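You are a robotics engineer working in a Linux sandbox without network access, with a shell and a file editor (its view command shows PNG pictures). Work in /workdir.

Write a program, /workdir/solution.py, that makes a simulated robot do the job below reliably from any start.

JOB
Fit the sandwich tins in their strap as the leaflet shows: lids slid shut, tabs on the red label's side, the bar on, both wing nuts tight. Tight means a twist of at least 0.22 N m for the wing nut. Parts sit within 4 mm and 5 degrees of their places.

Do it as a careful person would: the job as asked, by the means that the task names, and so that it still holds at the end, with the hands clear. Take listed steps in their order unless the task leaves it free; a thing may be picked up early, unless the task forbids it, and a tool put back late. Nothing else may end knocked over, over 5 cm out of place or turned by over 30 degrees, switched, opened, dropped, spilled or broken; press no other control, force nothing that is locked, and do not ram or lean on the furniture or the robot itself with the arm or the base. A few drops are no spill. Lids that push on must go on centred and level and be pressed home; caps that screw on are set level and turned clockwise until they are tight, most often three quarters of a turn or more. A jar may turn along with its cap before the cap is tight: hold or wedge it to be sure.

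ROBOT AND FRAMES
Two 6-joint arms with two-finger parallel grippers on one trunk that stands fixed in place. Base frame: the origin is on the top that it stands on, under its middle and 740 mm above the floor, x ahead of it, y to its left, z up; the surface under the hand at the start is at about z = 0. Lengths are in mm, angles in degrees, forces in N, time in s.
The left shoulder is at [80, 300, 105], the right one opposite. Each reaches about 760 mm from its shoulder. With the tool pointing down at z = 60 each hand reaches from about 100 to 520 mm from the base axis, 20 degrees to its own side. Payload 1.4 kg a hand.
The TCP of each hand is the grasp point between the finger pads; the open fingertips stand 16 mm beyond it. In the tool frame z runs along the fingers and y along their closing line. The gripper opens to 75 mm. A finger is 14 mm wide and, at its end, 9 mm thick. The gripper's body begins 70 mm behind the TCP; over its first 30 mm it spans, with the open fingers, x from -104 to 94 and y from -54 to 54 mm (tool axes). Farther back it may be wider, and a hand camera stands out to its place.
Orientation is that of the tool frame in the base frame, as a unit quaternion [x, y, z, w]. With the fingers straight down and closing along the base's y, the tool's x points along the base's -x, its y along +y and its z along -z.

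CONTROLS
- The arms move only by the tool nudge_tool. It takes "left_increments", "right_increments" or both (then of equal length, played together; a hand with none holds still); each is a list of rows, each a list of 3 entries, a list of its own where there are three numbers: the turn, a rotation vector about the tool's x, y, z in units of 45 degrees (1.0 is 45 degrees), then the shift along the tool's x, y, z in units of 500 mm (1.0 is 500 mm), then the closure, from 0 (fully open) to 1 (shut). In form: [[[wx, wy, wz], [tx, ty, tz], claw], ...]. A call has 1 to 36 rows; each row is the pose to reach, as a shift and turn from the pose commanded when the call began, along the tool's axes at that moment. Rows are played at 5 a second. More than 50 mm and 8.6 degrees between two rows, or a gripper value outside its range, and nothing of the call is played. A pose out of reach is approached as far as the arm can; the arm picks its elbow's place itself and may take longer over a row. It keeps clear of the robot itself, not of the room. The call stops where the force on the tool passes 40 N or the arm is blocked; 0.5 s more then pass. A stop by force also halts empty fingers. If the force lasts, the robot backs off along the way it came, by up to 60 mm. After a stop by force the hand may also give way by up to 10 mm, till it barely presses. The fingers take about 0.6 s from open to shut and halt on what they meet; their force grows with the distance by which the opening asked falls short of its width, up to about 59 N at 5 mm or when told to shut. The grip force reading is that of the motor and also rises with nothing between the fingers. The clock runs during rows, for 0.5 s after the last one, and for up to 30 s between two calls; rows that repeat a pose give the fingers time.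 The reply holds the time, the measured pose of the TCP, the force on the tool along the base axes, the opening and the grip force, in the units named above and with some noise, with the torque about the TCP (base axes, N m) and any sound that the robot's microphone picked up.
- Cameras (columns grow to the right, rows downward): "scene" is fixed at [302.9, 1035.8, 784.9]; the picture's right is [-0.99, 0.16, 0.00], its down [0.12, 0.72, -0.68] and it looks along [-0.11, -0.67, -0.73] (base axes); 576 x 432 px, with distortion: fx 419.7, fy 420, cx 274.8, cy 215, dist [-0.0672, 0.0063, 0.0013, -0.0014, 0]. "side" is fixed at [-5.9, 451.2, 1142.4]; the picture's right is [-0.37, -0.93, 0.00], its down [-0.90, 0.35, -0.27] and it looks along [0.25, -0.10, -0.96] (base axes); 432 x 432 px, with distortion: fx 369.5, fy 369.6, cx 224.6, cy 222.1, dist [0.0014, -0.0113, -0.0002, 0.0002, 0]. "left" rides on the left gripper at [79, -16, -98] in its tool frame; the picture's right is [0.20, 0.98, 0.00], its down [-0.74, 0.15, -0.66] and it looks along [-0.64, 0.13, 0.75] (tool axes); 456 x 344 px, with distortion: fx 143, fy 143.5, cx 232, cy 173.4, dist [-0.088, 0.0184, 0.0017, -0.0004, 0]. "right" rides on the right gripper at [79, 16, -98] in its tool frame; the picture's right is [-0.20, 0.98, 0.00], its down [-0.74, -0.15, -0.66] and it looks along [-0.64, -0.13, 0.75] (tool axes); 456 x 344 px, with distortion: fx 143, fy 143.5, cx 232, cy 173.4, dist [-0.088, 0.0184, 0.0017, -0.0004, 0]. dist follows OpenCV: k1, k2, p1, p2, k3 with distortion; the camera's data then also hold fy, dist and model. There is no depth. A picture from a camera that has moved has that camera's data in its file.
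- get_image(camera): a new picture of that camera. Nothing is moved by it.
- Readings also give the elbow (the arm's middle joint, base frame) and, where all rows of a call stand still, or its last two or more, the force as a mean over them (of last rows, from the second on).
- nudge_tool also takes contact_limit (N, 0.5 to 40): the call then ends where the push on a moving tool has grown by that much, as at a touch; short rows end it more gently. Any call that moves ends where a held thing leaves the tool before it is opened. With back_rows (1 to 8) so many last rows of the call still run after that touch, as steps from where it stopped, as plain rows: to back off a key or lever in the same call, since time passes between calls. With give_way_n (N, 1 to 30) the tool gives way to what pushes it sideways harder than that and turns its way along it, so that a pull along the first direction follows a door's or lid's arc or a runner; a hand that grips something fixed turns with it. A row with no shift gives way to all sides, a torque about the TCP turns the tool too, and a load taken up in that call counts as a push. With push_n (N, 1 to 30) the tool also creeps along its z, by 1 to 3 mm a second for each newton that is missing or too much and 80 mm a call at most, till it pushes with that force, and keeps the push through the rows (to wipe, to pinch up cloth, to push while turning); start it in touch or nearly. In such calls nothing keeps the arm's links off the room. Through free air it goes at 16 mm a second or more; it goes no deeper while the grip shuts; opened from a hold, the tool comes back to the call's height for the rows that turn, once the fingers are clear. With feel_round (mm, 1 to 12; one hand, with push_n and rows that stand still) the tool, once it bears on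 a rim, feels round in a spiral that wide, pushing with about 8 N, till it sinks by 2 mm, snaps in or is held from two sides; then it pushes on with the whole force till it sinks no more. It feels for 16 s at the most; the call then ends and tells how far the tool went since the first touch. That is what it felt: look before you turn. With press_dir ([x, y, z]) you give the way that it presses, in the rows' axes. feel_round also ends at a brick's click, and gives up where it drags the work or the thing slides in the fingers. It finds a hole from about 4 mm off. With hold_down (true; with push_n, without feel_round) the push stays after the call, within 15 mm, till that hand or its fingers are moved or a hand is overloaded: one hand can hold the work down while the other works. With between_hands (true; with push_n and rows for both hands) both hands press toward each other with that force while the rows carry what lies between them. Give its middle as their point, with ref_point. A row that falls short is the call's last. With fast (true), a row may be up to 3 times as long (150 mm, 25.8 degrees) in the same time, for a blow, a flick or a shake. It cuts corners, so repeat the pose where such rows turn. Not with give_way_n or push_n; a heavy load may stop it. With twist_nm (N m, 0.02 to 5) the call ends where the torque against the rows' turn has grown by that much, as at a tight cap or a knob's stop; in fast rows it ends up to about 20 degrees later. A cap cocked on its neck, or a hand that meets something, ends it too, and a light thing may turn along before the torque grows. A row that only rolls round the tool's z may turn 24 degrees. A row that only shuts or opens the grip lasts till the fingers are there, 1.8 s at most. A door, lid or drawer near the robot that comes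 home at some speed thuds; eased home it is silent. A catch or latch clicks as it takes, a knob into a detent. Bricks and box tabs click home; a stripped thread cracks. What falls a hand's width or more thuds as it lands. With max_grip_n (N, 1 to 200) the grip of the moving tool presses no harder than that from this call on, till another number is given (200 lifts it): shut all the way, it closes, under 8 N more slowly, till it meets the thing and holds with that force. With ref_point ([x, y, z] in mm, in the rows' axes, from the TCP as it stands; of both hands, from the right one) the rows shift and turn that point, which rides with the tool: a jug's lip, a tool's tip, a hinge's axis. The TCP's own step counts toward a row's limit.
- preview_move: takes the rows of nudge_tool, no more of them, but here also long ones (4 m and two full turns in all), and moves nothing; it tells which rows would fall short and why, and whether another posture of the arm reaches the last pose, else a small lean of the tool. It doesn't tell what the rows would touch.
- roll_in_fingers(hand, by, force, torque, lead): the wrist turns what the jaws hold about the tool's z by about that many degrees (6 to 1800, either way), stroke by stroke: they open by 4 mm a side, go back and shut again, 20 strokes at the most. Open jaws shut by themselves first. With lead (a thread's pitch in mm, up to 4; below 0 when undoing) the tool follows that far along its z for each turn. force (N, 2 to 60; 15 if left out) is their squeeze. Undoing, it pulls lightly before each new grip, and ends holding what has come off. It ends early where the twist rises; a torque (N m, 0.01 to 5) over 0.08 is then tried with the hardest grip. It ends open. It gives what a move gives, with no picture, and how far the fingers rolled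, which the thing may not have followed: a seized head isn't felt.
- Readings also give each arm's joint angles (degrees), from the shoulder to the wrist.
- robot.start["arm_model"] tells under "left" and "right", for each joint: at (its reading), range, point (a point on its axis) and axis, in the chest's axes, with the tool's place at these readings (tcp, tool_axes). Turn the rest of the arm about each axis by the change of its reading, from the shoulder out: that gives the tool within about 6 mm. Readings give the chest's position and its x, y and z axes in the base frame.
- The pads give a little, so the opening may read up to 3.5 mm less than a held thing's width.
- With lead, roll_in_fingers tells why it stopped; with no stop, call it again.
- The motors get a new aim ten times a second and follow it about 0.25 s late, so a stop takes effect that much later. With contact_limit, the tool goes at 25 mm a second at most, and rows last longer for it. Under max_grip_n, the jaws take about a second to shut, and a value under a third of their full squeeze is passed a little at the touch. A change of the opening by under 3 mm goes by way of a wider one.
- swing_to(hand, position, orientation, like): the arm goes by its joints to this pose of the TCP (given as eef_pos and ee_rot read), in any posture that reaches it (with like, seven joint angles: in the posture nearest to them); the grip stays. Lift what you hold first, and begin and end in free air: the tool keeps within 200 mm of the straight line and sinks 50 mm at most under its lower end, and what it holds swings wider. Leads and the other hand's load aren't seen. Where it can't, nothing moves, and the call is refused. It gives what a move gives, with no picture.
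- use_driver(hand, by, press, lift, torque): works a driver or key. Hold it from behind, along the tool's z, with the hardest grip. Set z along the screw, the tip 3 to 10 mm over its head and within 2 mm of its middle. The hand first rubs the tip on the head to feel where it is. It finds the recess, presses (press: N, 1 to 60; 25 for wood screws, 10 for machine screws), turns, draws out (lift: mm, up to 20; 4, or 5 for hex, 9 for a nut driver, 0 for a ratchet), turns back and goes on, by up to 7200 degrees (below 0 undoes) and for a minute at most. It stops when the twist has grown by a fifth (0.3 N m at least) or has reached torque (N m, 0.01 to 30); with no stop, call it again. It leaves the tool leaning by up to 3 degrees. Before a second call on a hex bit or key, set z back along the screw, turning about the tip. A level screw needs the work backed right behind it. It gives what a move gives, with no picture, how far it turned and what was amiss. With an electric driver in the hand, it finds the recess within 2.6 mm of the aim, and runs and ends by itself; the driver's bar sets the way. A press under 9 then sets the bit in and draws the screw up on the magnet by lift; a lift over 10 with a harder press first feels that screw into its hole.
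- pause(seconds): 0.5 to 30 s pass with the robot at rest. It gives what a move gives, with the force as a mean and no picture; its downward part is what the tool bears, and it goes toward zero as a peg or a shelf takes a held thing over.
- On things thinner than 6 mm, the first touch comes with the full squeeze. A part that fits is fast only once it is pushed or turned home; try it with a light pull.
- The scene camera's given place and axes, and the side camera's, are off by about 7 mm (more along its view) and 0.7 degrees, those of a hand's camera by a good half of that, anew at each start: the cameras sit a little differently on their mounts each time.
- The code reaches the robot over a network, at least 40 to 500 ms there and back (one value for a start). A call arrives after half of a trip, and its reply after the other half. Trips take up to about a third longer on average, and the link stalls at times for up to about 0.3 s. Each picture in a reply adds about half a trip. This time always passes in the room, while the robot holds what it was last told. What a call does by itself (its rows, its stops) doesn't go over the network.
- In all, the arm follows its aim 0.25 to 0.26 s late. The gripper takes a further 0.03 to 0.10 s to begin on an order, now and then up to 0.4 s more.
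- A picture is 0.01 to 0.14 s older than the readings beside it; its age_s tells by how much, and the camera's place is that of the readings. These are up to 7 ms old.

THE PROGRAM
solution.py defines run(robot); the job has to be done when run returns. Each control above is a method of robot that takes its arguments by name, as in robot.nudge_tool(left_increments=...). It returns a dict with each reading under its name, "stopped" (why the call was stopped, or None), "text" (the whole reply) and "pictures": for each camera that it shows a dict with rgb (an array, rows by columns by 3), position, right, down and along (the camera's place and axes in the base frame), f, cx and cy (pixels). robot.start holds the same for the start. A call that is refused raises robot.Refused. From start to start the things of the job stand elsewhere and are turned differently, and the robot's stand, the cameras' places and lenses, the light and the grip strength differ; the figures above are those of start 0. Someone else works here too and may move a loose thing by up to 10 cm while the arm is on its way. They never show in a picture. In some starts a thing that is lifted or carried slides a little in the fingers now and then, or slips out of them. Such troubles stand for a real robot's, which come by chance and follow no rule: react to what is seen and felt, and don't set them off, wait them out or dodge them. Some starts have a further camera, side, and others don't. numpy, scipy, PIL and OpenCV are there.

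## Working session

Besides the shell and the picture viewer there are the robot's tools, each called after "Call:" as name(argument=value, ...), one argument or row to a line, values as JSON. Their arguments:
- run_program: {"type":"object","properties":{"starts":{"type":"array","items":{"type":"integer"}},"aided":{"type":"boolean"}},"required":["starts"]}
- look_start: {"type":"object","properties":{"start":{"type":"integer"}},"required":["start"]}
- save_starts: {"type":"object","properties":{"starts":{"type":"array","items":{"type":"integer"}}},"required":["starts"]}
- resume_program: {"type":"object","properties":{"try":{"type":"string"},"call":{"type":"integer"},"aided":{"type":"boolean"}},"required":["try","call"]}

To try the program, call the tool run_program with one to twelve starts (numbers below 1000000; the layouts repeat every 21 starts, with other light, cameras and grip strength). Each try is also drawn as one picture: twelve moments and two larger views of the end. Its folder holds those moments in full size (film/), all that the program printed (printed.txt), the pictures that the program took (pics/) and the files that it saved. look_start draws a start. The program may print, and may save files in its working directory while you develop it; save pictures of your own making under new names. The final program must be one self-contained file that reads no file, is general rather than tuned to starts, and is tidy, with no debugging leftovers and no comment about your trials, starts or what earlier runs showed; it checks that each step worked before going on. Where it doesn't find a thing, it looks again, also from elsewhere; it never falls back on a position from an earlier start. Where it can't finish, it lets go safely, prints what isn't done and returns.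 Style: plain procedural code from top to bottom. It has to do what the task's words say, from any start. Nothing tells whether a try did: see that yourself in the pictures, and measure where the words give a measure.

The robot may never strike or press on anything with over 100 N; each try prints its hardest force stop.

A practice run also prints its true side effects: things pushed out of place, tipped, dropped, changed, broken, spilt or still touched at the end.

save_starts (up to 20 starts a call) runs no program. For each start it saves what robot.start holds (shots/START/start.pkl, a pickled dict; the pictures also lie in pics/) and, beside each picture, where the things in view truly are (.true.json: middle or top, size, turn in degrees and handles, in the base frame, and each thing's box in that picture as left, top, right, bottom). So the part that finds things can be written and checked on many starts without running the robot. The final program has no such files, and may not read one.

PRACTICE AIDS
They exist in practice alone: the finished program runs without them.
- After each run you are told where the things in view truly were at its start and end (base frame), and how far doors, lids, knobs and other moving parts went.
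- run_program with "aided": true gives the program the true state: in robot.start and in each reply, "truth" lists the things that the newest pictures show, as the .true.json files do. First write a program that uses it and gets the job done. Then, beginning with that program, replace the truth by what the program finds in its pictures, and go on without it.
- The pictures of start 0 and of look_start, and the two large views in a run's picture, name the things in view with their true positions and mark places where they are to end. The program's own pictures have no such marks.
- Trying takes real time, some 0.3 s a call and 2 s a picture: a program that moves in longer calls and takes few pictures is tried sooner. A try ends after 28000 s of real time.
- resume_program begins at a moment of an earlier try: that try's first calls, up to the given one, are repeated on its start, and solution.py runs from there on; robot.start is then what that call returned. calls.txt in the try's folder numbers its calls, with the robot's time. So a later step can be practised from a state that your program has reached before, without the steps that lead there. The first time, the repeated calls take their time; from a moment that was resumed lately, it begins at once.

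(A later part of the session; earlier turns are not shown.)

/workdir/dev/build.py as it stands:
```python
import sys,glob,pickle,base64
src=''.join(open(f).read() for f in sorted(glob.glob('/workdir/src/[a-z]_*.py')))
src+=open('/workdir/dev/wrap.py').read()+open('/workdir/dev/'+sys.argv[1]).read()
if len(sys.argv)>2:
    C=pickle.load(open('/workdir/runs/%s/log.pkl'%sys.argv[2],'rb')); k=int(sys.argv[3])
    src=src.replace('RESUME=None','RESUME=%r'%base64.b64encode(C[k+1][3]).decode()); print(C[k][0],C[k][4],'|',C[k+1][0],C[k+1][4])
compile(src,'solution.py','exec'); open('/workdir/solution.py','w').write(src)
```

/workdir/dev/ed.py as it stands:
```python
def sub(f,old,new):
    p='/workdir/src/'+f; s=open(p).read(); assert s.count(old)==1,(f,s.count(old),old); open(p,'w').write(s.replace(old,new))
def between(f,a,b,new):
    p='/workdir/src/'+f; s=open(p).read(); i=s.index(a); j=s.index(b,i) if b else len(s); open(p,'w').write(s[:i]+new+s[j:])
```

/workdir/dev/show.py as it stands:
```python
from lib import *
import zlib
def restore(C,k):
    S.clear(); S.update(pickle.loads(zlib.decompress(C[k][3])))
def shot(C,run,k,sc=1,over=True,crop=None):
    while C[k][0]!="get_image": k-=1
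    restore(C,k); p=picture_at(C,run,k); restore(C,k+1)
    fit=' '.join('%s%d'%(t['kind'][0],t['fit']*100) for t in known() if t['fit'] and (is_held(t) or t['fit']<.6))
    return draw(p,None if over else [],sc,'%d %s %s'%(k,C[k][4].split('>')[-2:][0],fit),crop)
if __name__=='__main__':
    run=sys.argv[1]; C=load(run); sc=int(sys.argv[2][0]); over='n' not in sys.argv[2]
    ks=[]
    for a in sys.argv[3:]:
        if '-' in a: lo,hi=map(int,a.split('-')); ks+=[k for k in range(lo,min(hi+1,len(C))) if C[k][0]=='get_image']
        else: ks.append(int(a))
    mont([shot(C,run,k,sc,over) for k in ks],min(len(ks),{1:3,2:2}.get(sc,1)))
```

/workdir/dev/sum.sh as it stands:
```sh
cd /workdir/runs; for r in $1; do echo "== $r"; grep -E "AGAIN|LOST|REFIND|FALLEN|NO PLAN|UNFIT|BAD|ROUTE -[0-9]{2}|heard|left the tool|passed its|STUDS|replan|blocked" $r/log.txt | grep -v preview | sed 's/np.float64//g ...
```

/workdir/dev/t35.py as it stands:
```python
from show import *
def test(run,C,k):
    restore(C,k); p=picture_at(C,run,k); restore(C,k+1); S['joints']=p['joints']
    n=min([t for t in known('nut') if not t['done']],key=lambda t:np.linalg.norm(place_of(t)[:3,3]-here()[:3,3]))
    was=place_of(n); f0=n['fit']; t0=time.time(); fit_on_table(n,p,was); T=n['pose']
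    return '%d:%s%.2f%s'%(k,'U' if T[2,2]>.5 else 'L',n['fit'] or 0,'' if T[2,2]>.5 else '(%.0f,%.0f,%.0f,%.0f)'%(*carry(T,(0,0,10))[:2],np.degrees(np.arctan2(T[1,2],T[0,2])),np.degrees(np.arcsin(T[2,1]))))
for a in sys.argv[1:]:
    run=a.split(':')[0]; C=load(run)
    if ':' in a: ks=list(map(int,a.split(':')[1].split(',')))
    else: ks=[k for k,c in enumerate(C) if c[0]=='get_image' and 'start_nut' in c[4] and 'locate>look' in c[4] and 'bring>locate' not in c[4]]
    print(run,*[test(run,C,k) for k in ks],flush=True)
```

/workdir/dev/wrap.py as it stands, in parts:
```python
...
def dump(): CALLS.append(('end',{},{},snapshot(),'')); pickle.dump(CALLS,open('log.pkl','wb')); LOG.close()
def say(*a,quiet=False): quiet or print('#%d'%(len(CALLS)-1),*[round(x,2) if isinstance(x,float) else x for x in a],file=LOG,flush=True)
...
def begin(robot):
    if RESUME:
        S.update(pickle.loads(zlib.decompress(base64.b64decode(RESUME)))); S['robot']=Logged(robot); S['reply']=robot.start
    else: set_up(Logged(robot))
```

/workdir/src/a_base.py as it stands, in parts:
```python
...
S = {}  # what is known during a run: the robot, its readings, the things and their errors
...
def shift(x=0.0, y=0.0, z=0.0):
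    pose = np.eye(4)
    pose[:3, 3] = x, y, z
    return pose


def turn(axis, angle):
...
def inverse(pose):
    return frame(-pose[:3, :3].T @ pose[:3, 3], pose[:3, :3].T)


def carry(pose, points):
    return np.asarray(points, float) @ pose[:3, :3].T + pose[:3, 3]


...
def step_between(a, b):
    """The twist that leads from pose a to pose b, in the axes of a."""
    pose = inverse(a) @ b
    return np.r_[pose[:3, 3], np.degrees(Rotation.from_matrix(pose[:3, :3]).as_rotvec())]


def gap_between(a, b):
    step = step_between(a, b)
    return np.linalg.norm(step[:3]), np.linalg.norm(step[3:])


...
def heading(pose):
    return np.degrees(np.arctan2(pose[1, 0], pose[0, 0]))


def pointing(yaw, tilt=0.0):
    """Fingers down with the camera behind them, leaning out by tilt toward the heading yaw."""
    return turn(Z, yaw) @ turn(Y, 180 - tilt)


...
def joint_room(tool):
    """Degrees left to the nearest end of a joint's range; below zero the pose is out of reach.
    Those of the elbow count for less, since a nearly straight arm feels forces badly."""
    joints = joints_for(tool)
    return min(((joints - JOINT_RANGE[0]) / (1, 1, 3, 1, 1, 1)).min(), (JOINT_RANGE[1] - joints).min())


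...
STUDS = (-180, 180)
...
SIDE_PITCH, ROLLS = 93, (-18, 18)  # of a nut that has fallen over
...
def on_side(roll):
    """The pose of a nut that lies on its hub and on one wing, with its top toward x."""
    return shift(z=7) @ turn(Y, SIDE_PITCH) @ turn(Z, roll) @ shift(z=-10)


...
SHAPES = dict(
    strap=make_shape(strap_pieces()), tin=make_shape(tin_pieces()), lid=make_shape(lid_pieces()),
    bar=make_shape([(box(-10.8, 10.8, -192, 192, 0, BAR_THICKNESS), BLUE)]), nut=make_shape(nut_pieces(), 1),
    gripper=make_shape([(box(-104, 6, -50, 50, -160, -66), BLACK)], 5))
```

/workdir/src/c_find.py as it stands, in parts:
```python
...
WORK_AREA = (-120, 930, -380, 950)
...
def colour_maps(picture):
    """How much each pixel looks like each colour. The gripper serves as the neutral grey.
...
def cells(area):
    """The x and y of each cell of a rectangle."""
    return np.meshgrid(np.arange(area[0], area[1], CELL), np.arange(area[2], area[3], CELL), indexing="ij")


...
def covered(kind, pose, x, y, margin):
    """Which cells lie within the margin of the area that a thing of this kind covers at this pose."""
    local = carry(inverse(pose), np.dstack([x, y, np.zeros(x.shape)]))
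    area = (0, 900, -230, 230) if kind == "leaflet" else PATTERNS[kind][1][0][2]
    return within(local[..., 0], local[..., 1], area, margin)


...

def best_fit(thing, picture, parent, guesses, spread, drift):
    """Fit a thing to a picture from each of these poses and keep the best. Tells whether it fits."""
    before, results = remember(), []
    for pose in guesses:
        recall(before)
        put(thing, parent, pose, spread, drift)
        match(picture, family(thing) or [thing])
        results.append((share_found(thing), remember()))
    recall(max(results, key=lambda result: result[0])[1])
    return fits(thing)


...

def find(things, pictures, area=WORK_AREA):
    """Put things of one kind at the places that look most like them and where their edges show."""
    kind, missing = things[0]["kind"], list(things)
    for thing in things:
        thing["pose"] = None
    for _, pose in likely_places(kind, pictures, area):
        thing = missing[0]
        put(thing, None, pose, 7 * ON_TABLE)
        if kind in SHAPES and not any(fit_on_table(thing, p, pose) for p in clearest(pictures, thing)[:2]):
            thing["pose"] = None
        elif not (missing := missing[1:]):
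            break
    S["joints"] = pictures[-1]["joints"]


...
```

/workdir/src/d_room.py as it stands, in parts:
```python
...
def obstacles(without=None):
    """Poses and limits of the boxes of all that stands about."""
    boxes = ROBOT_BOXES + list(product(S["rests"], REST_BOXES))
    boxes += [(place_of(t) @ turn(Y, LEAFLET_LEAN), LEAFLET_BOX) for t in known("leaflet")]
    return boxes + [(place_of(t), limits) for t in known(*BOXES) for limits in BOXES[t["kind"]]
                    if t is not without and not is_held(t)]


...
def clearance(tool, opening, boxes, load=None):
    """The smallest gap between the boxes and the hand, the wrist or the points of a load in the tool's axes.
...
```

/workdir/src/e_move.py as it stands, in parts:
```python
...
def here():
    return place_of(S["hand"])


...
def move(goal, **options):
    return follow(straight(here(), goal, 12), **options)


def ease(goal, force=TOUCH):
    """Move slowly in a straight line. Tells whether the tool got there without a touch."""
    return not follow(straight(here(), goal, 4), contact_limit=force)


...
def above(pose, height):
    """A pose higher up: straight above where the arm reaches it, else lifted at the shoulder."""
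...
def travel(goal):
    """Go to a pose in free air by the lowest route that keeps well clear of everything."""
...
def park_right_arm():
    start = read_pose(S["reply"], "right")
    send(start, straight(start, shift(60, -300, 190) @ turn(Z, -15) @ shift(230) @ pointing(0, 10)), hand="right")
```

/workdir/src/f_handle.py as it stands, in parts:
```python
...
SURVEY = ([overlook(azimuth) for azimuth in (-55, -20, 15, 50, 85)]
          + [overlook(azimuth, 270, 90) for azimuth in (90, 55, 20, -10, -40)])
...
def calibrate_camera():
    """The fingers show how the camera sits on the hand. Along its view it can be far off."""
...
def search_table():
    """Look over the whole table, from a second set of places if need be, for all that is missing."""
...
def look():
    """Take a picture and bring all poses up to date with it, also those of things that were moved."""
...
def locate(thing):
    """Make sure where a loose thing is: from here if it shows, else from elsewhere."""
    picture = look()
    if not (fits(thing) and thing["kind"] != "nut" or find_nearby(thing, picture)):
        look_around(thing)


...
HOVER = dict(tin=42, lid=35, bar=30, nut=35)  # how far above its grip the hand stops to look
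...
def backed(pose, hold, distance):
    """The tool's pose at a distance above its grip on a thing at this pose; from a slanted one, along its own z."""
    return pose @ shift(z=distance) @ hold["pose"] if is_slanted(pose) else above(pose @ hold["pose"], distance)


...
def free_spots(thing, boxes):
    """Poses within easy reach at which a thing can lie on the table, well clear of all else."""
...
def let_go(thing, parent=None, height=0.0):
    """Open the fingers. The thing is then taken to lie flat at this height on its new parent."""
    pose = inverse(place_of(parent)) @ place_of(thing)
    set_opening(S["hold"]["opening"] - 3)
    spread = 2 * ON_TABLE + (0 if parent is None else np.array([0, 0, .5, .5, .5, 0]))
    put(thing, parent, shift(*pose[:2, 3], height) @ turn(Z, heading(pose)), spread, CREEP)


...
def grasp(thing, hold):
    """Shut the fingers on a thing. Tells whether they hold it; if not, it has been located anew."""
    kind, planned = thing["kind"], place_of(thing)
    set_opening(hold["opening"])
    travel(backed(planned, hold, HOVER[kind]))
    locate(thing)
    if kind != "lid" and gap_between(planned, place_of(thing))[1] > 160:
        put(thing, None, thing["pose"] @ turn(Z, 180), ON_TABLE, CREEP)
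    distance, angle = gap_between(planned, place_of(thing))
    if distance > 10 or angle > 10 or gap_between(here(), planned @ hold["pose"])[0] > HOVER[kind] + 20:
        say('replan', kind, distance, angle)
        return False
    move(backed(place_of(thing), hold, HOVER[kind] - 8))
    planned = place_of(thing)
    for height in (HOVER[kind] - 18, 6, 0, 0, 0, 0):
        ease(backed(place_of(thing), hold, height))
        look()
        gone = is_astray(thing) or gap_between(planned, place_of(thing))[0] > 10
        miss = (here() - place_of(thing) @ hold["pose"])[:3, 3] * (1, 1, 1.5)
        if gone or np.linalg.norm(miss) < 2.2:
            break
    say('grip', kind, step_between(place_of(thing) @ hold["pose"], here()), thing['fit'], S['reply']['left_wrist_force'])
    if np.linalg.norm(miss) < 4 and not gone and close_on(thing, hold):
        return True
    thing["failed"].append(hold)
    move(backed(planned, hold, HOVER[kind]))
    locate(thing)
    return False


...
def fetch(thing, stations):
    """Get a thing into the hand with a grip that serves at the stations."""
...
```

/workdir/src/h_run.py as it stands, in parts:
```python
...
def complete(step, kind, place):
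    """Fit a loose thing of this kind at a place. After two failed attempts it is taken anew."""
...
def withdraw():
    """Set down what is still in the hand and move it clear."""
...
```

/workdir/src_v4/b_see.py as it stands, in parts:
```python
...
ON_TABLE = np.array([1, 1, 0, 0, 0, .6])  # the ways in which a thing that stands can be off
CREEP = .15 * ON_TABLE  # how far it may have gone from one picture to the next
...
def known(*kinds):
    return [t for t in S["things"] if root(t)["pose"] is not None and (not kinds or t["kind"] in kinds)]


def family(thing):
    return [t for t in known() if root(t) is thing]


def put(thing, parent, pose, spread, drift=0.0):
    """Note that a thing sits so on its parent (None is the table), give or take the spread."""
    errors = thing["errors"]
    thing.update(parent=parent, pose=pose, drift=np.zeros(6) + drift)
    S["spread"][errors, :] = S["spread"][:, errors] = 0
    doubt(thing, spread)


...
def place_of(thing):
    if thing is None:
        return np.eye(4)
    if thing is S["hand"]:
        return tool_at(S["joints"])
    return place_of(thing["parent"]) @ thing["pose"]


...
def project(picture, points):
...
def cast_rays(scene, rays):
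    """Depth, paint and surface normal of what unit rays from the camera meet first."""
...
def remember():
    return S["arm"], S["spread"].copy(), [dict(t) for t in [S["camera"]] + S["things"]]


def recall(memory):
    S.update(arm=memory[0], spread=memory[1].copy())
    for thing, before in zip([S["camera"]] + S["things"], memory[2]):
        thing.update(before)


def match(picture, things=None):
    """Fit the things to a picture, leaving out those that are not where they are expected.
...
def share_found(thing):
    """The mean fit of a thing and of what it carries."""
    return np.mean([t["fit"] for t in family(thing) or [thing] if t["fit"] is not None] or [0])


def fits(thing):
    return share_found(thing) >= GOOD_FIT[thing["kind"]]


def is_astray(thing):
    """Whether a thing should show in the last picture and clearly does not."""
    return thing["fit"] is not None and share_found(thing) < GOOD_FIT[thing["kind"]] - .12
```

View /workdir/view/a.png

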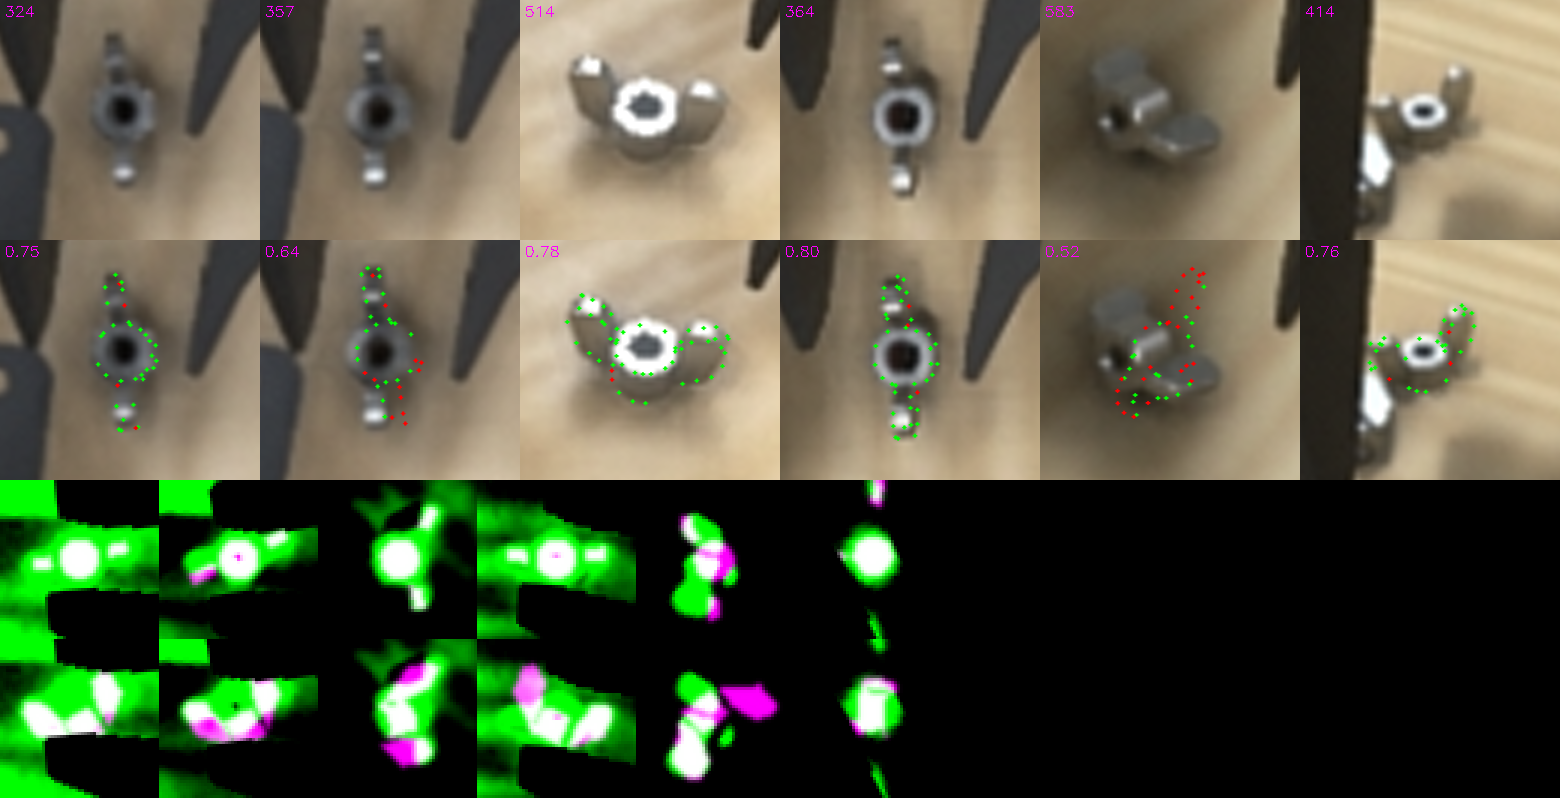

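```bash
cd /workdir/dev; cat > e1.py <<'E'
from ed import *
between('c_find.py','def best_fit(','def find(','''def gleam(nut, picture):
    """How well the faces of a nut that mirror the room, and not the table, cover what shows as plain metal."""
    view, maps = inverse(place_of(S["camera"])), colour_maps(picture)
    rays = carry(view, np.mgrid[-26:27, -26:27, :1].reshape(3, -1).T + carry(place_of(nut), (0, 0, 9)))
    pixels = np.float32(project(picture, rays)).reshape(53, 53, 2)
    rays /= np.linalg.norm(rays, axis=1, keepdims=True)
    normals = cast_rays([(SHAPES["nut"], view @ place_of(nut))], rays)[2]
    mirrored = rays - 2 * (rays * normals).sum(1, keepdims=True) * normals
    bright = cv2.GaussianBlur(np.float32(mirrored @ view[:3, Z] > 0).reshape(53, 53), (0, 0), .8)
    free, plain = (cv2.remap(np.float32(maps[name]), pixels, None, cv2.INTER_LINEAR) for name in ("free", "plain"))
    return 2 * (free * bright * plain).sum() / ((free * (bright**2 + plain**2)).sum() + 1e-6)


def merit(thing, picture):
    """How well a thing fits the picture. The few edges of a loose nut are not enough to go by."""
    return share_found(thing) + (gleam(thing, picture) if thing["kind"] == "nut" and thing["parent"] is None else 0)


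def best_fit(thing, picture, parent, guesses, spread, drift):
    """Fit a thing to a picture from each of these poses and keep the best. Tells whether it fits."""
    before, results = remember(), []
    for pose in guesses:
        recall(before)
        put(thing, parent, pose, spread, drift)
        match(picture, family(thing) or [thing])
        results.append((fits(thing) + merit(thing, picture), remember()))
    recall(max(results, key=lambda result: result[0])[1])
    return fits(thing)


def fit_on_table(thing, picture, pose):
    """Fit a loose thing about a pose. A nut is tried at all headings and, seen from near by, also on its side."""
    if thing["kind"] != "nut":
        return best_fit(thing, picture, None, [pose], 7 * ON_TABLE, CREEP)
    before, middle = remember(), shift(*carry(pose, (0, 0, 10))[:2]) @ turn(Z, heading(pose @ turn(Z, 90)) - 90)
    guesses = [middle @ turn(Z, angle) @ shift(y=aside) for angle in range(0, 180, 20) for aside in (0, -8, 8)]
    best_fit(thing, picture, None, guesses, (5, 5, 0, 0, 0, 12), CREEP)
    upright, score, stood = remember(), merit(thing, picture), pose[2, 2] > .5
    if score < 1.4 and (not stood or gap_between(place_of(S["camera"]), middle)[0] < 240):
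        recall(before)
        guesses = [middle @ turn(Z, angle) @ shift(aside) @ on_side(roll)
                   for angle in range(0, 360, 20) for aside, roll in zip((-4, 4, 4, -4), ROLLS * 2)]
        best_fit(thing, picture, None, guesses, (.5, 6, 6, 12, 3, 3), (.03, .15, .15, .1, .03, .03))
        say('nut lies?', score, merit(thing, picture), thing['fit'])
        if merit(thing, picture) < score + (.18 if stood else .05):
            recall(upright)
    return fits(thing)


''')
sub('f_handle.py','''    for height in (HOVER[kind] - 18, 6, 0, 0, 0, 0):
        ease(backed(place_of(thing), hold, height))
        look()
        gone = is_astray(thing) or gap_between(planned, place_of(thing))[0] > 10
        miss = (here() - place_of(thing) @ hold["pose"])[:3, 3] * (1, 1, 1.5)
        if gone or np.linalg.norm(miss) < 2.2:
            break
''','''    for height in (HOVER[kind] - 18, 6, 0, 0, 0, 0):
        free = ease(backed(place_of(thing), hold, height))
        look()
        gone = is_astray(thing) or gap_between(planned, place_of(thing))[0] > 10
        miss = (here() - place_of(thing) @ hold["pose"])[:3, 3] * (1, 1, 1.5 if free else .8)
        if gone or np.linalg.norm(miss) < 2.2 and not height:
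            break
''')
E
python e1.py; export OMP_NUM_THREADS=1; python t35.py 024_start135:459 022_start115:443 022_start125:365 024_start132:495,524,527 024_start129:403,583 024_start131:324,357; python t35.py 024_start126 024_start141; grep -h " grip " ../runs/024_*/log.txt | awk '{print $3}' | sort | uniq -c; grep -h -B3 "AGAIN tin" ../runs/024_*/log.txt | cut -c1-150 | head -40
```

```text
024_start135 459:U0.62
022_start115 443:U0.61
022_start125 365:U0.56
024_start132 495:L0.78(175,437,-41,18) 524:L0.59(172,419,-111,18) 527:L0.56(174,420,-111,18)
024_start129 403:L0.59(155,161,-121,18) 583:U0.54
024_start131 324:U0.70 357:U0.67
024_start126 338:U0.81 355:U0.79 358:U0.77 473:U0.75
024_start141 398:U0.78 506:U0.68 509:U0.74
     13 bar
     52 lid
     36 nut
     57 tin
#101 lower tin [ 0.  -0.6 13.7  0.1 -0.1 -0.1] 0.84 [-2.0, 0.9, -1.1]
#102   ! lower>press stopped in row
#103 lower tin [-0.1 -0.5 12.1  0.   0.1 -0.2] 0.84 [-1.0, -0.4, -2.3]
#104 AGAIN tin
--
#76   ! lower>press stopped in row
#77 SLIP? tin 0.81 0.86 [-0.1  0.   0.1 -0.  -1.6 -0.1]
#77 lower tin [-2.5  0.4 20.   0.   2.  -0.2] 0.86 [-2.1, 0.7, -0.6]
#78 AGAIN tin
--
#52 lower tin [ 0.  -1.9 13.7 -0.2 -0.1 -0.1] 0.85 [1.0, 0.0, -1.5]
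#53   ! lower>press stopped in row
#54 lower tin [ 0.1 -1.8 13.8 -0.3 -0.2 -0.2] 0.85 [0.1, 0.7, -0.9]
#55 AGAIN tin
--
#200   ! lower>press stopped in row
#201 SLIP? tin 0.33 0.82 [ 0.5 -0.1  0.4  0.1 13.8 -0. ]
#201 lower tin [  3.8   0.4  10.    0.1 -12.6   0.5] 0.82 [-2.0, 0.0, -0.7]
#202 AGAIN tin
--
#204 UNFIT HOLD tin -3.64
#204 carry tin 10 11 [36, 33, 32, 32, 31, 22]
#208   ! set_down>press stopped in row
#211 AGAIN tin
--
#236   ! lower>press stopped in row
#237 SLIP? tin 0.55 0.84 [-0.6  0.   0.7 -0.  -5.   0.1]
#237 lower tin [-1.8 -0.8 14.8  0.   4.2  0.1] 0.84 [-1.9, -0.1, -2.1]
#238 AGAIN tin
--
#79   ! lower>press stopped in row
#80 SLIP? tin 0.48 0.86 [-1.   0.1  0.2 -0.1 -7.2  0. ]
#80 lower tin [-6.2  0.4 18.2 -0.1  7.   0. ] 0.86 [-0.4, 0.7, -2.2]
#81 AGAIN tin
--
#48 lower tin [-0.7  1.  13.3 -0.1 -1.4  0.5] 0.82 [-0.9, 0.2, -0.9]
#49   ! lower>press stopped in row
#50 lower tin [-0.1  0.6 11.1 -0.1 -1.7  0.3] 0.79 [1.0, -0.3, -1.1]
#51 AGAIN tin
```

```bash
cd /workdir/runs; grep -c "AGAIN tin" 02[24]_*/log.txt | tr '\n' ' '; echo; for r in 024_start126 024_start128; do echo == $r; grep -B9 -A9 -m1 "AGAIN tin" $r/log.txt | sed 's/np.float64//g' | cut -c1-140; done; cat ../dev/calls.py
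```

```text
022_start115/log.txt:0 022_start117/log.txt:1 022_start119/log.txt:0 022_start121/log.txt:0 022_start122/log.txt:0 022_start123/log.txt:1 022_start124/log.txt:0 022_start125/log.txt:1 024_start126/log.txt:0 024_start127/log.txt:1 024_start128/log.txt:0 024_start129/log.txt:0 024_start130/log.txt:1 024_start131/log.txt:0 024_start132/log.txt:0 024_start133/log.txt:0 024_start135/log.txt:1 024_start137/log.txt:3 024_start139/log.txt:1 024_start141/log.txt:1 
== 024_start126
== 024_start128
from show import *
run=sys.argv[1]; C=load(run); lo,hi=int(sys.argv[2]),int(sys.argv[3])
for k in range(lo,min(hi+1,len(C)-1)):
    n,kw,r,st,wh=C[k]; wh='>'.join(wh.split('>')[-3:])
    if n=='get_image':
        restore(C,k+1); print(k,'PIC',wh,' '.join('%s%d'%(t['kind'][0],t['fit']*100) for t in known() if t['fit'] is not None))
    else:
        print(k,wh,len(kw.get('left_increments',[])),{a:b for a,b in kw.items() if 'incre' not in a} or '',r['left_eef_pos'],'F',r['left_wrist_force'],'Tz',r['left_wrist_torque'][2],'w',r['left_grip_width'],(r['stopped'] or '')[:60])
```

```bash
cd /workdir/runs; for r in 024_start127 024_start135 024_start141; do echo == $r; grep -B7 -A7 -m1 "AGAIN tin" $r/log.txt | sed 's/np.float64//g' | cut -c1-120; done; cd ../dev;  python calls.py 024_start135 46 62 | cut -c1-170
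```

```text
== 024_start127
#89 grip tin [-0.1  0.7 -1.  -0.1 -0.2  0.1] 0.8 [-1.5, -0.9, -0.8]
#92 held 55.0 [ 2.3 -0.1  1.4  0.1  0.6 -0.1] 0.81
#92 carry tin 22 10 [24, 22, 22, 22, 22, 31, 22, 32, 32, 33, 33, 36]
#100   ! lower>press stopped in row
#101 lower tin [ 0.  -0.6 13.7  0.1 -0.1 -0.1] 0.84 [-2.0, 0.9, -1.1]
#102   ! lower>press stopped in row
#103 lower tin [-0.1 -0.5 12.1  0.   0.1 -0.2] 0.84 [-1.0, -0.4, -2.3]
#104 AGAIN tin
#104 NO LOW PATH 1.43
#112 lower tin [-0.4  0.4 -0.1 -0.1  0.1  0.2] 0.82 [0.8, -0.8, 5.7]
#115 left tin [-1.  40.7  1.9  0.   0.1  0.3] 0.86
#115 plan tin 463 [(4, 56, 0, False)]
#129 grip tin [-0.6 -0.5 -0.6  0.   0.2 -0.2] 0.78 [-3.2, -2.7, -0.9]
#132 held 55.4 [ 1.2 -0.3  2.5  0.2  0.5 -0.3] 0.72
#132 carry tin 21 10 [23, 22, 22, 22, 22, 22, 22, 32, 33, 33, 36]
== 024_start135
#39 carry tin 21 10 [25, 22, 22, 22, 33, 33, 33, 33, 33, 33, 36]
#45 SLIP? tin 0.72 0.83 [-0.6  0.1  1.2 -0.2  1.6 -0.3]
#49 SLIP? tin 0.78 0.84 [ 0.2 -0.1 -0.6  0.1 -0.5  0.1]
#51   ! lower>press stopped in row
#52 lower tin [ 0.  -1.9 13.7 -0.2 -0.1 -0.1] 0.85 [1.0, 0.0, -1.5]
#53   ! lower>press stopped in row
#54 lower tin [ 0.1 -1.8 13.8 -0.3 -0.2 -0.2] 0.85 [0.1, 0.7, -0.9]
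#55 AGAIN tin
#55 NO LOW PATH 1.7
#61 SLIP? tin 0.78 0.82 [-0.1  0.1  1.2 -0.3  1.4 -0.1]
#63 lower tin [-0.1  0.4 -0.3  0.  -0.2  0.1] 0.82 [-0.5, -0.3, 3.2]
#66 left tin [  -0.5 -122.9    2.     0.    -0.1    0.1] 0.85
#66 plan tin 392 [(0, 56, 0, False)]
#76 grip tin [-1.3 -0.1 -1.1 -0.  -0.4  0.1] 0.76 [-2.9, -1.7, 1.3]
#79 held 55.1 [ 0.5 -0.2 -0.2  0.1  0.4 -0. ] 0.73
== 024_start141
#39 held 55.7 [ 1.3 -0.2  1.6  0.1 -0.1 -0.3] 0.72
#39 carry tin 22 10 [26, 22, 22, 22, 22, 22, 22, 22, 33, 33, 33, 36]
#47   ! lower>press stopped in row
#48 SLIP? tin 0.76 0.82 [ 0.1 -0.   0.1  0.1  1.   0. ]
#48 lower tin [-0.7  1.  13.3 -0.1 -1.4  0.5] 0.82 [-0.9, 0.2, -0.9]
#49   ! lower>press stopped in row
#50 lower tin [-0.1  0.6 11.1 -0.1 -1.7  0.3] 0.79 [1.0, -0.3, -1.1]
#51 AGAIN tin
#51 NO LOW PATH 2.33
#58   ! lower>press stopped in row
#59 lower tin [ 1.2 -0.9  0.1  0.1  0.1 -0.2] 0.82 [0.4, 0.3, 1.2]
#62 left tin [   1.4 -123.9    2.2    0.1    0.2   -0.2] 0.83
#62 plan tin 622 [(140, 3.2, 110, True)]
#74 grip tin [ 0.7 -0.5 -0.8  0.   0.1  0.2] 0.8 [1.8, 1.2, 0.7]
#77 held 1.8 [ 0.9 -0.1 -1.4  0.8  1.2 -1.2] 0.79
46 seat_tin>home_in>ease 1 {'contact_limit': 6.0} [330.9, 156.4, 71.5] F [1.6, -0.8, -0.6] Tz 0.03 w 55.1 
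47 PIC home_in>see_held>look s72 t80 t77 t84 l84 l75 b83
48 seat_tin>home_in>ease 1 {'contact_limit': 6.0} [329.7, 155.0, 70.6] F [-2.2, 0.9, -0.6] Tz -0.01 w 55.1 
49 PIC home_in>see_held>look s71 t84 t78 t85 l84 l75 b82
50 seat_tin>home_in>ease 1 {'contact_limit': 6.0} [329.7, 153.3, 70.5] F [1.7, -0.3, -0.5] Tz -0.02 w 55.1 
51 seat_tin>lower>press 7 {'contact_limit': 7} [329.3, 152.2, 60.3] F [1.0, 0.0, -1.5] Tz 0.0 w 55.1 stopped in row 5 (left hand): the force on the tool changed 
52 PIC lower>see_held>look s75 t85 t80 t85 l84 l74 b76
53 seat_tin>lower>press 4 {'contact_limit': 7} [329.3, 152.4, 60.1] F [0.1, 0.7, -0.9] Tz 0.02 w 55.1 stopped in row 2 (left hand): the force on the tool changed 
54 PIC lower>see_held>look s74 t84 t81 t84 l84 l74 b75
55 complete>seat_tin>move 3  [327.6, 153.5, 90.6] F [0.2, -0.1, -2.4] Tz -0.01 w 55.1 
56 bring>carry_low>travel 2  [329.9, 154.2, 79.6] F [0.7, -0.2, -0.4] Tz 0.01 w 55.1 
57 PIC bring>see_held>look s71 t82 t78 t84 l85 l75 b79 n59
58 seat_tin>bring>move 1  [330.7, 155.5, 76.2] F [0.5, -0.3, -0.6] Tz 0.03 w 55.1 
59 PIC home_in>see_held>look s72 t84 t78 t85 l84 l74 b83
60 seat_tin>home_in>ease 2 {'contact_limit': 6.0} [329.9, 156.2, 72.1] F [0.7, -0.6, -0.7] Tz 0.03 w 55.1 
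61 PIC home_in>see_held>look s70 t78 t78 t84 l84 l75 b81
62 seat_tin>lower>press 7 {'contact_limit': 7} [328.9, 154.6, 45.6] F [-0.5, -0.3, 3.2] Tz 0.0 w 55.1 
```

```bash
cd /workdir; cat > dev/y13.py <<'E'
# practice: lay each nut on its side on purpose, then let the program right it and set it on a stud
import random
RNG=random.Random()
def tighten_nut(nut,stud):
    move(above(here(),35)); return True
def topple(nut):
    fetch(nut, lambda held: [])
    boxes=obstacles(); spots=list(free_spots(nut,boxes)); RNG.shuffle(spots)
    for spot in spots:
        tool=spot@shift(z=38)@turn(Z,RNG.uniform(-60,60))@pointing(0,52)
        if joint_room(tool)>5 and clearance(tool,50,boxes)>5 and S['table'][covered('nut',spot,*cells(WORK_AREA),50)].mean()>.97: break
    travel(tool); let_go(nut); say('TOPPLED',place_of(nut)[:2,3]); move(above(here(),25)); locate(nut)
    say('FOUND',step_between(np.eye(4),nut['pose']),nut['pose'][2,2],nut['fit'])
def run(robot):
    begin(robot)
    try:
        park_right_arm(); travel(SURVEY[0]); calibrate_camera(); search_table()
        for nut in known('nut'): topple(nut)
        for stud in STUDS: complete(fit_nut, "nut", stud)
    except Trouble as t: print(t)
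    finally:
        withdraw(); dump()
E
python dev/build.py y13.py
```

```text
(no output)
```

Call:
run_program(
  starts=[0,2,5,8],
)

```text
start 0: the simulator could not run this start; take another

start 2: the program ran to its end; ended at 379 s after 142 calls; force stops 0; side effects: none; picture: runs/035_start2/film.png
truly, at the start (base frame, mm): tin strap middle [313.0, 270.0, 39.0], turned -90.0 degrees; sandwich tin middle [264.0, 535.0, 24.0], turned -73.0 degrees; sliding lid middle [224.0, -5.0, 13.0], turned -93.0 degrees; sandwich tin middle [160.0, 652.0, 24.0], turned -99.0 degrees; sliding lid middle [172.0, -108.0, 13.0], turned -97.0 degrees; sandwich tin middle [415.0, 523.0, 24.0], turned -91.0 degrees; sliding lid middle [381.0, 4.0, 13.0], turned -95.0 degrees; sandwich tin middle [457.0, 652.0, 24.0], turned -78.0 degrees; sliding lid middle [473.0, -100.0, 13.0], turned -120.0 degrees; locking bar middle [441.0, 275.0, 18.0], turned -95.0 degrees; wing nut middle [119.0, 85.0, 11.0], turned -59.0 degrees; bar rest middle [441.0, 275.0, 7.0], turned -95.0 degrees; tin strap leaflet middle [608.0, 264.0, 133.0], turned -91.0 degrees
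truly, at the end (base frame, mm): tin strap middle [313.0, 270.0, 39.0], turned -90.0 degrees; sandwich tin middle [264.0, 535.0, 24.0], turned -73.0 degrees; sliding lid middle [224.0, -5.0, 13.0], turned -93.0 degrees; sandwich tin middle [160.0, 652.0, 24.0], turned -99.0 degrees; sliding lid middle [172.0, -108.0, 13.0], turned -97.0 degrees; sandwich tin middle [415.0, 523.0, 24.0], turned -91.0 degrees; sliding lid middle [381.0, 4.0, 13.0], turned -95.0 degrees; sandwich tin middle [457.0, 652.0, 24.0], turned -78.0 degrees; sliding lid middle [473.0, -100.0, 13.0], turned -120.0 degrees; locking bar middle [441.0, 275.0, 18.0], turned -95.0 degrees; wing nut middle [46.0, 653.0, 7.0], turned -17.0 degrees; bar rest middle [441.0, 275.0, 7.0], turned -95.0 degrees; tin strap leaflet middle [608.0, 264.0, 133.0], turned -91.0 degrees
could not pick up a nut

start 5: the program ran to its end; ended at 325 s after 195 calls; force stops 0; side effects: none; picture: runs/035_start5/film.png
truly, at the start (base frame, mm): tin strap middle [306.0, 274.0, 39.0], turned -87.0 degrees; sandwich tin middle [222.0, 545.0, 24.0], turned -92.0 degrees; sliding lid middle [267.0, 2.0, 13.0], turned -102.0 degrees; sandwich tin middle [146.0, 650.0, 24.0], turned -78.0 degrees; sliding lid middle [268.0, -146.0, 13.0], turned -59.0 degrees; sandwich tin middle [384.0, 530.0, 24.0], turned -92.0 degrees; sliding lid middle [413.0, 10.0, 13.0], turned -91.0 degrees; sandwich tin middle [458.0, 665.0, 24.0], turned -85.0 degrees; sliding lid middle [464.0, -119.0, 13.0], turned -99.0 degrees; locking bar middle [432.0, 292.0, 18.0], turned -87.0 degrees; wing nut middle [112.0, 401.0, 11.0], turned -79.0 degrees; wing nut middle [183.0, 148.0, 11.0], turned -43.0 degrees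; bar rest middle [432.0, 292.0, 7.0], turned -87.0 degrees; tin strap leaflet middle [601.0, 288.0, 133.0], turned -83.0 degrees
truly, at the end (base frame, mm): tin strap middle [307.0, 274.0, 39.0], turned -87.0 degrees; sandwich tin middle [222.0, 545.0, 24.0], turned -92.0 degrees; sliding lid middle [267.0, 2.0, 13.0], turned -102.0 degrees; sandwich tin middle [146.0, 650.0, 24.0], turned -78.0 degrees; sliding lid middle [268.0, -146.0, 13.0], turned -59.0 degrees; sandwich tin middle [384.0, 530.0, 24.0], turned -92.0 degrees; sliding lid middle [413.0, 10.0, 13.0], turned -91.0 degrees; sandwich tin middle [458.0, 665.0, 24.0], turned -85.0 degrees; sliding lid middle [464.0, -119.0, 13.0], turned -99.0 degrees; locking bar middle [432.0, 292.0, 18.0], turned -87.0 degrees; wing nut middle [89.0, 66.0, 7.0], turned -166.0 degrees; wing nut middle [202.0, 116.0, 7.0], turned -110.0 degrees; bar rest middle [432.0, 292.0, 7.0], turned -87.0 degrees; tin strap leaflet middle [601.0, 288.0, 133.0], turned -83.0 degrees
could not pick up a nut

start 8: the program ran to its end; ended at 393 s after 173 calls; force stops 0; side effects: none; picture: runs/035_start8/film.png
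truly, at the start (base frame, mm): tin strap middle [335.0, 278.0, 39.0], turned -90.0 degrees; sandwich tin middle [265.0, 528.0, 24.0], turned -91.0 degrees; sliding lid middle [209.0, -9.0, 13.0], turned -85.0 degrees; sandwich tin middle [279.0, 644.0, 24.0], turned -73.0 degrees; sliding lid middle [230.0, -137.0, 13.0], turned -66.0 degrees; sandwich tin middle [396.0, 540.0, 24.0], turned -87.0 degrees; sliding lid middle [495.0, 6.0, 13.0], turned -96.0 degrees; sandwich tin middle [477.0, 642.0, 24.0], turned -72.0 degrees; sliding lid middle [388.0, -136.0, 13.0], turned -77.0 degrees; locking bar middle [450.0, 282.0, 18.0], turned -92.0 degrees; wing nut middle [192.0, 385.0, 11.0], turned -140.0 degrees; wing nut middle [167.0, 61.0, 11.0], turned -57.0 degrees; bar rest middle [450.0, 282.0, 7.0], turned -92.0 degrees; tin strap leaflet middle [603.0, 295.0, 133.0], turned -93.0 degrees
truly, at the end (base frame, mm): tin strap middle [335.0, 278.0, 39.0], turned -90.0 degrees; sandwich tin middle [265.0, 528.0, 24.0], turned -91.0 degrees; sliding lid middle [209.0, -9.0, 13.0], turned -85.0 degrees; sandwich tin middle [279.0, 644.0, 24.0], turned -73.0 degrees; sliding lid middle [230.0, -137.0, 13.0], turned -66.0 degrees; sandwich tin middle [396.0, 540.0, 24.0], turned -87.0 degrees; sliding lid middle [495.0, 6.0, 13.0], turned -96.0 degrees; sandwich tin middle [477.0, 642.0, 24.0], turned -72.0 degrees; sliding lid middle [388.0, -136.0, 13.0], turned -77.0 degrees; locking bar middle [450.0, 282.0, 18.0], turned -92.0 degrees; wing nut middle [72.0, 692.0, 7.0], turned -119.0 degrees; wing nut middle [137.0, 83.0, 7.0], turned 15.0 degrees; bar rest middle [450.0, 282.0, 7.0], turned -92.0 degrees; tin strap leaflet middle [603.0, 295.0, 133.0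], turned -93.0 degrees
could not pick up a nut
```

```bash
cd /workdir/runs; for r in 035_start2 035_start5 035_start8; do echo == $r; grep -v preview $r/log.txt | sed 's/np.float64//g; s/array//' | cut -c1-130 | awk '/TOPPLED/{n++} n>=1' | head -42; done
```

```text
== 035_start2
#46 TOPPLED [ 63.4 718.5]
#48 nut lies? 0.15 0.15 0.15
#48 nut lies? 0.21 0.15 0.15
#48 nut lies? 0.22 0.2 0.2
#48 nut lies? 0.26 0.34 0.34
#48 nut lies? 0.19 0.2 0.2
#48 nut lies? 0.54 0.47 0.47
#48 REFIND nut (([-37.5, -51.1,   0. ,   0. ,   0. ,  77.1]), (0.54))
#54 FALLEN nut [(0.68), (0.51), (0.42), (0.27)] [ 42.5 662.9   0.    0.    0.  168.7]
#54 FOUND [ 42.5 662.9   0.    0.    0.  168.7] 1.0 0.7
#54 NO PLAN nut [ 134.7  345.5    0.    -0.    -0.  -179.1]
#60 FALLEN nut [(0.28), (0.25), (0.15), (0.06)] [129.8 388.2   0.    0.    0.  165. ]
#80 plan nut 359 [(1, 35, 0, False)]
#83 REFIND tin (([-13.2,  72.5,   0. ,  -0. ,   0. ,  88. ]), (0.59))
#83 nut lies? 1.07 1.45 0.67
#83 replan nut 11.47 134.54
#83 plan nut 368 [(307, 34.5, 225, True)]
#86 nut lies? 0.97 1.49 0.72
#86 replan nut 1.98 35.55
#86 plan nut 367 [(91, 34.5, 60, True)]
#89 nut lies? 0.73 1.2 0.65
#89 replan nut 11.13 57.05
#89 plan nut 364 [(99, 34.5, 60, True)]
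#92 nut lies? 0.87 1.25 0.66
#92 replan nut 6.48 53.9
#92 plan nut 368 [(87, 34.5, 60, True)]
#95 nut lies? 0.87 1.25 0.51
#95 nut lies? 0.7 1.22 0.53
#95 REFIND nut (([  2.5,  -0.2, -12.9,   9.6,   8.9,   3.1]), (0.53))
#101 FALLEN nut [(0.55), (0.6), (0.4), (0.34)] [ 46.8 664.2   0.    0.    0.  -63.2]
#101 replan nut 9.81 106.85
#101 plan nut 364 [(0, 35, 0, False)]
#104 nut lies? 1.05 1.42 0.65
#104 replan nut 8.49 106.02
#104 plan nut 368 [(87, 34.5, 60, True)]
#107 nut lies? 0.74 1.25 0.52
#107 nut lies? 0.75 1.13 0.52
#107 REFIND nut (([  1.2,   4.7, -17.2,   6.7,   4.5,   1. ]), (0.52))
#113 FALLEN nut [(0.69), (0.75), (0.36), (0.39)] [ 50.4 658.8   0.    0.    0.   18.9]
#113 replan nut 12.64 152.38
== 035_start5
#41 TOPPLED [236.9 102.2]
#43 nut lies? 0.64 1.05 0.47
#43 nut lies? 0.84 1.13 0.52
#43 REFIND nut (([ -12.8,    2.2,    6.3, -128.4,  -30.2,  116.4]), (0.52))
#49 FALLEN nut [(0.66), (0.48), (0.36), (0.41)] [211.6 110.9   0.    0.    0.  -89.7]
#49 FOUND [211.6 110.9   0.    0.    0.  -89.7] 1.0 0.69
#49 plan nut 119 [(46, 35, 30, False)]
#52 nut lies? 1.22 0.98 0.47
#58   ! grasp>ease the left forearm leant on something, up to 17 N
#60   ! grasp>ease the left forearm leant on something, up to 23 N
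#62   ! grasp>ease the left forearm leant on something, up to 31 N stopped in row 1 (left hand): the arm was blocked (forearm on s
#63 grip nut [-0.3  0.9 -1.9 -0.2 -0.6 -0.2] 0.67 [-0.7, 0.3, 1.9]
#64   ! close_on>set_opening the left forearm leant on something, up to 18 N
#65   ! pick>move the left forearm leant on something, up to 17 N
#66 SLIP? nut 0.62 0.68 [-0.6 -0.   0.1  0.1  0.6  0. ]
#66 held 33.6 [-1.  -0.1 -0.3  0.3 -0.7  0.2] 0.62
#66 ROUTE -22.19 [(12.62926956572775), (8.183050072414852)]
#67   ! topple>travel left hand out of reach, approached as far as the arm can: row 29 (row 29: the arm would meet the robot's bod
#68 TOPPLED [111.  28.]
#70 nut lies? 0.34 0.49 0.41
#70 nut lies? 0.84 1.48 0.68
#70 REFIND nut (([ -24.8,    2.5,    5.4, -124.9,  -20.6,  113.8]), (0.68))
#70 FOUND [104.6  52.    5.4 -95.   44.9  70.8] -0.1 0.68
#70 NO PLAN nut [104.6  52.    5.4 -95.   44.9  70.8]
#70 ROUTE -14.71 [(8.638575747961568), (-34.33291721513415)]
#71   ! pictures_from>travel left hand out of reach, approached as far as the arm can: row 20 (row 20: the arm would meet the robo
#73   ! look_around>pictures_from left hand out of reach, approached as far as the arm can: row 2 (row 2: the arm would meet the r
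#75   ! look_around>pictures_from left hand out of reach, approached as far as the arm can: row 1 (row 1: the arm would meet the r
#76 FALLEN nut [(0.69), (0.66), (0.64), (0.52)] [100.3  59.7   0.    0.    0.    6.9]
#76 NO PLAN nut [100.3  59.7   0.    0.    0.    6.9]
#76 ROUTE -17.7 [(-27.70000017916285), (-31.652440808419247)]
#82 FALLEN nut [(0.67), (0.59), (0.67), (0.27)] [104.7  66.6   0.    0.    0.  141.1]
#82 plan nut 238 [(0, 35, 0, False)]
#85 nut lies? 1.02 1.49 0.68
#85 replan nut 13.84 106.11
#85 NO PLAN nut [100.9  54.5   5.3 -89.1  49.8  64.2]
#85 ROUTE -17.15 [(6.674203244367485), (-35.588657245125226)]
#86   ! pictures_from>travel left hand out of reach, approached as far as the arm can: row 18 (row 18: the arm would meet the robo
#91 FALLEN nut [(0.69), (0.69), (0.61), (0.28)] [105.5  68.1   0.    0.    0.  148.1]
#91 plan nut 236 [(0, 35, 0, False)]
#92 ROUTE -1.61 [(8.879418118895787), (10.593837640031138)]
#94 nut lies? 1.03 1.53 0.73
== 035_start8
#44 TOPPLED [121.3  42.8]
#46 nut lies? 0.82 0.92 0.48
#46 FOUND [120.2  55.6   0.    0.    0.    7.1] 1.0 0.54
#46 plan nut 156 [(0, 35, 0, False)]
#47 ROUTE -2.87 [(11.783384162636649), (14.847096564018948)]
#57 grip nut [ 0.6  0.6  0.1  0.1 -0.1 -0.1] 0.65 [0.6, -0.8, 1.1]
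#60 held 33.9 [ 0.5 -0.1  0.3  0.3  0.1 -0.3] 0.73
#62 TOPPLED [ 45.1 706. ]
#64 nut lies? 0.82 1.14 0.62
#64 FOUND [ 51.4 693.4   5.8 -66.2  83.8  83.9] -0.06 0.62
#64 plan nut 252 [(35, 35, 30, False)]
#68 nut lies? 0.95 1.11 0.63
#68 replan nut 12.41 14.29
#68 plan nut 242 [(30, 35, 30, False)]
#71 nut lies? 0.94 1.2 0.67
#71 replan nut 11.73 113.81
#71 plan nut 250 [(254, 34.5, 225, True)]
#75 nut lies? 0.99 1.53 0.66
#82 grip nut [ 0.2 -0.5 -0.   0.1  0.1 -0.1] 0.46 [0.5, -1.7, -0.2]
#85 held 33.0 [ 0.9  0.1  0.3 -0.3  0.8 -0.2] 0.61
#85 NO LOW PATH 27.25
#92 nut lies? 1.05 1.4 0.64
#92 plan nut 243 [(263, 34.5, 225, True)]
#95 nut lies? 1.09 1.45 0.66
#101   ! grasp>ease stopped in row
#102 grip nut [ 1.1 -0.3 -2.3  0.3  0.9  0.2] 0.49 [-0.7, 1.1, -0.3]
#105 held 33.3 [-0.1  0.  -0.  -0.1  0.5 -0.5] 0.54
#105 NO LOW PATH 12.14
#112 nut lies? 0.96 1.44 0.72
#112 plan nut 251 [(149, 34.5, 123, True)]
#115 nut lies? 0.9 1.53 0.72
#115 replan nut 1.22 37.38
#115 plan nut 251 [(148, 34.5, 123, True)]
#118 nut lies? 0.98 1.53 0.73
#124   ! grasp>ease stopped in row
#125 grip nut [-0.6 -0.3 -0.9 -0.2  0.4 -0.2] 0.7 [-0.8, 1.1, 2.7]
#128 held 33.0 [ 0.2 -0.1  0.1  0.4 -0.1 -1. ] 0.81
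#128 NO LOW PATH 14.05
#135 nut lies? 0.58 0.98 0.54
#135 NO PLAN nut [145.2  85.6   5.9  99.6  40.3 -73.6]
#135 ROUTE -24.4 [(20.077003970141355), (-34.55955269747886)]
#136   ! pictures_from>travel left hand out of reach, approached as far as the arm can: row 17 (row 17: the arm would meet the rob
```

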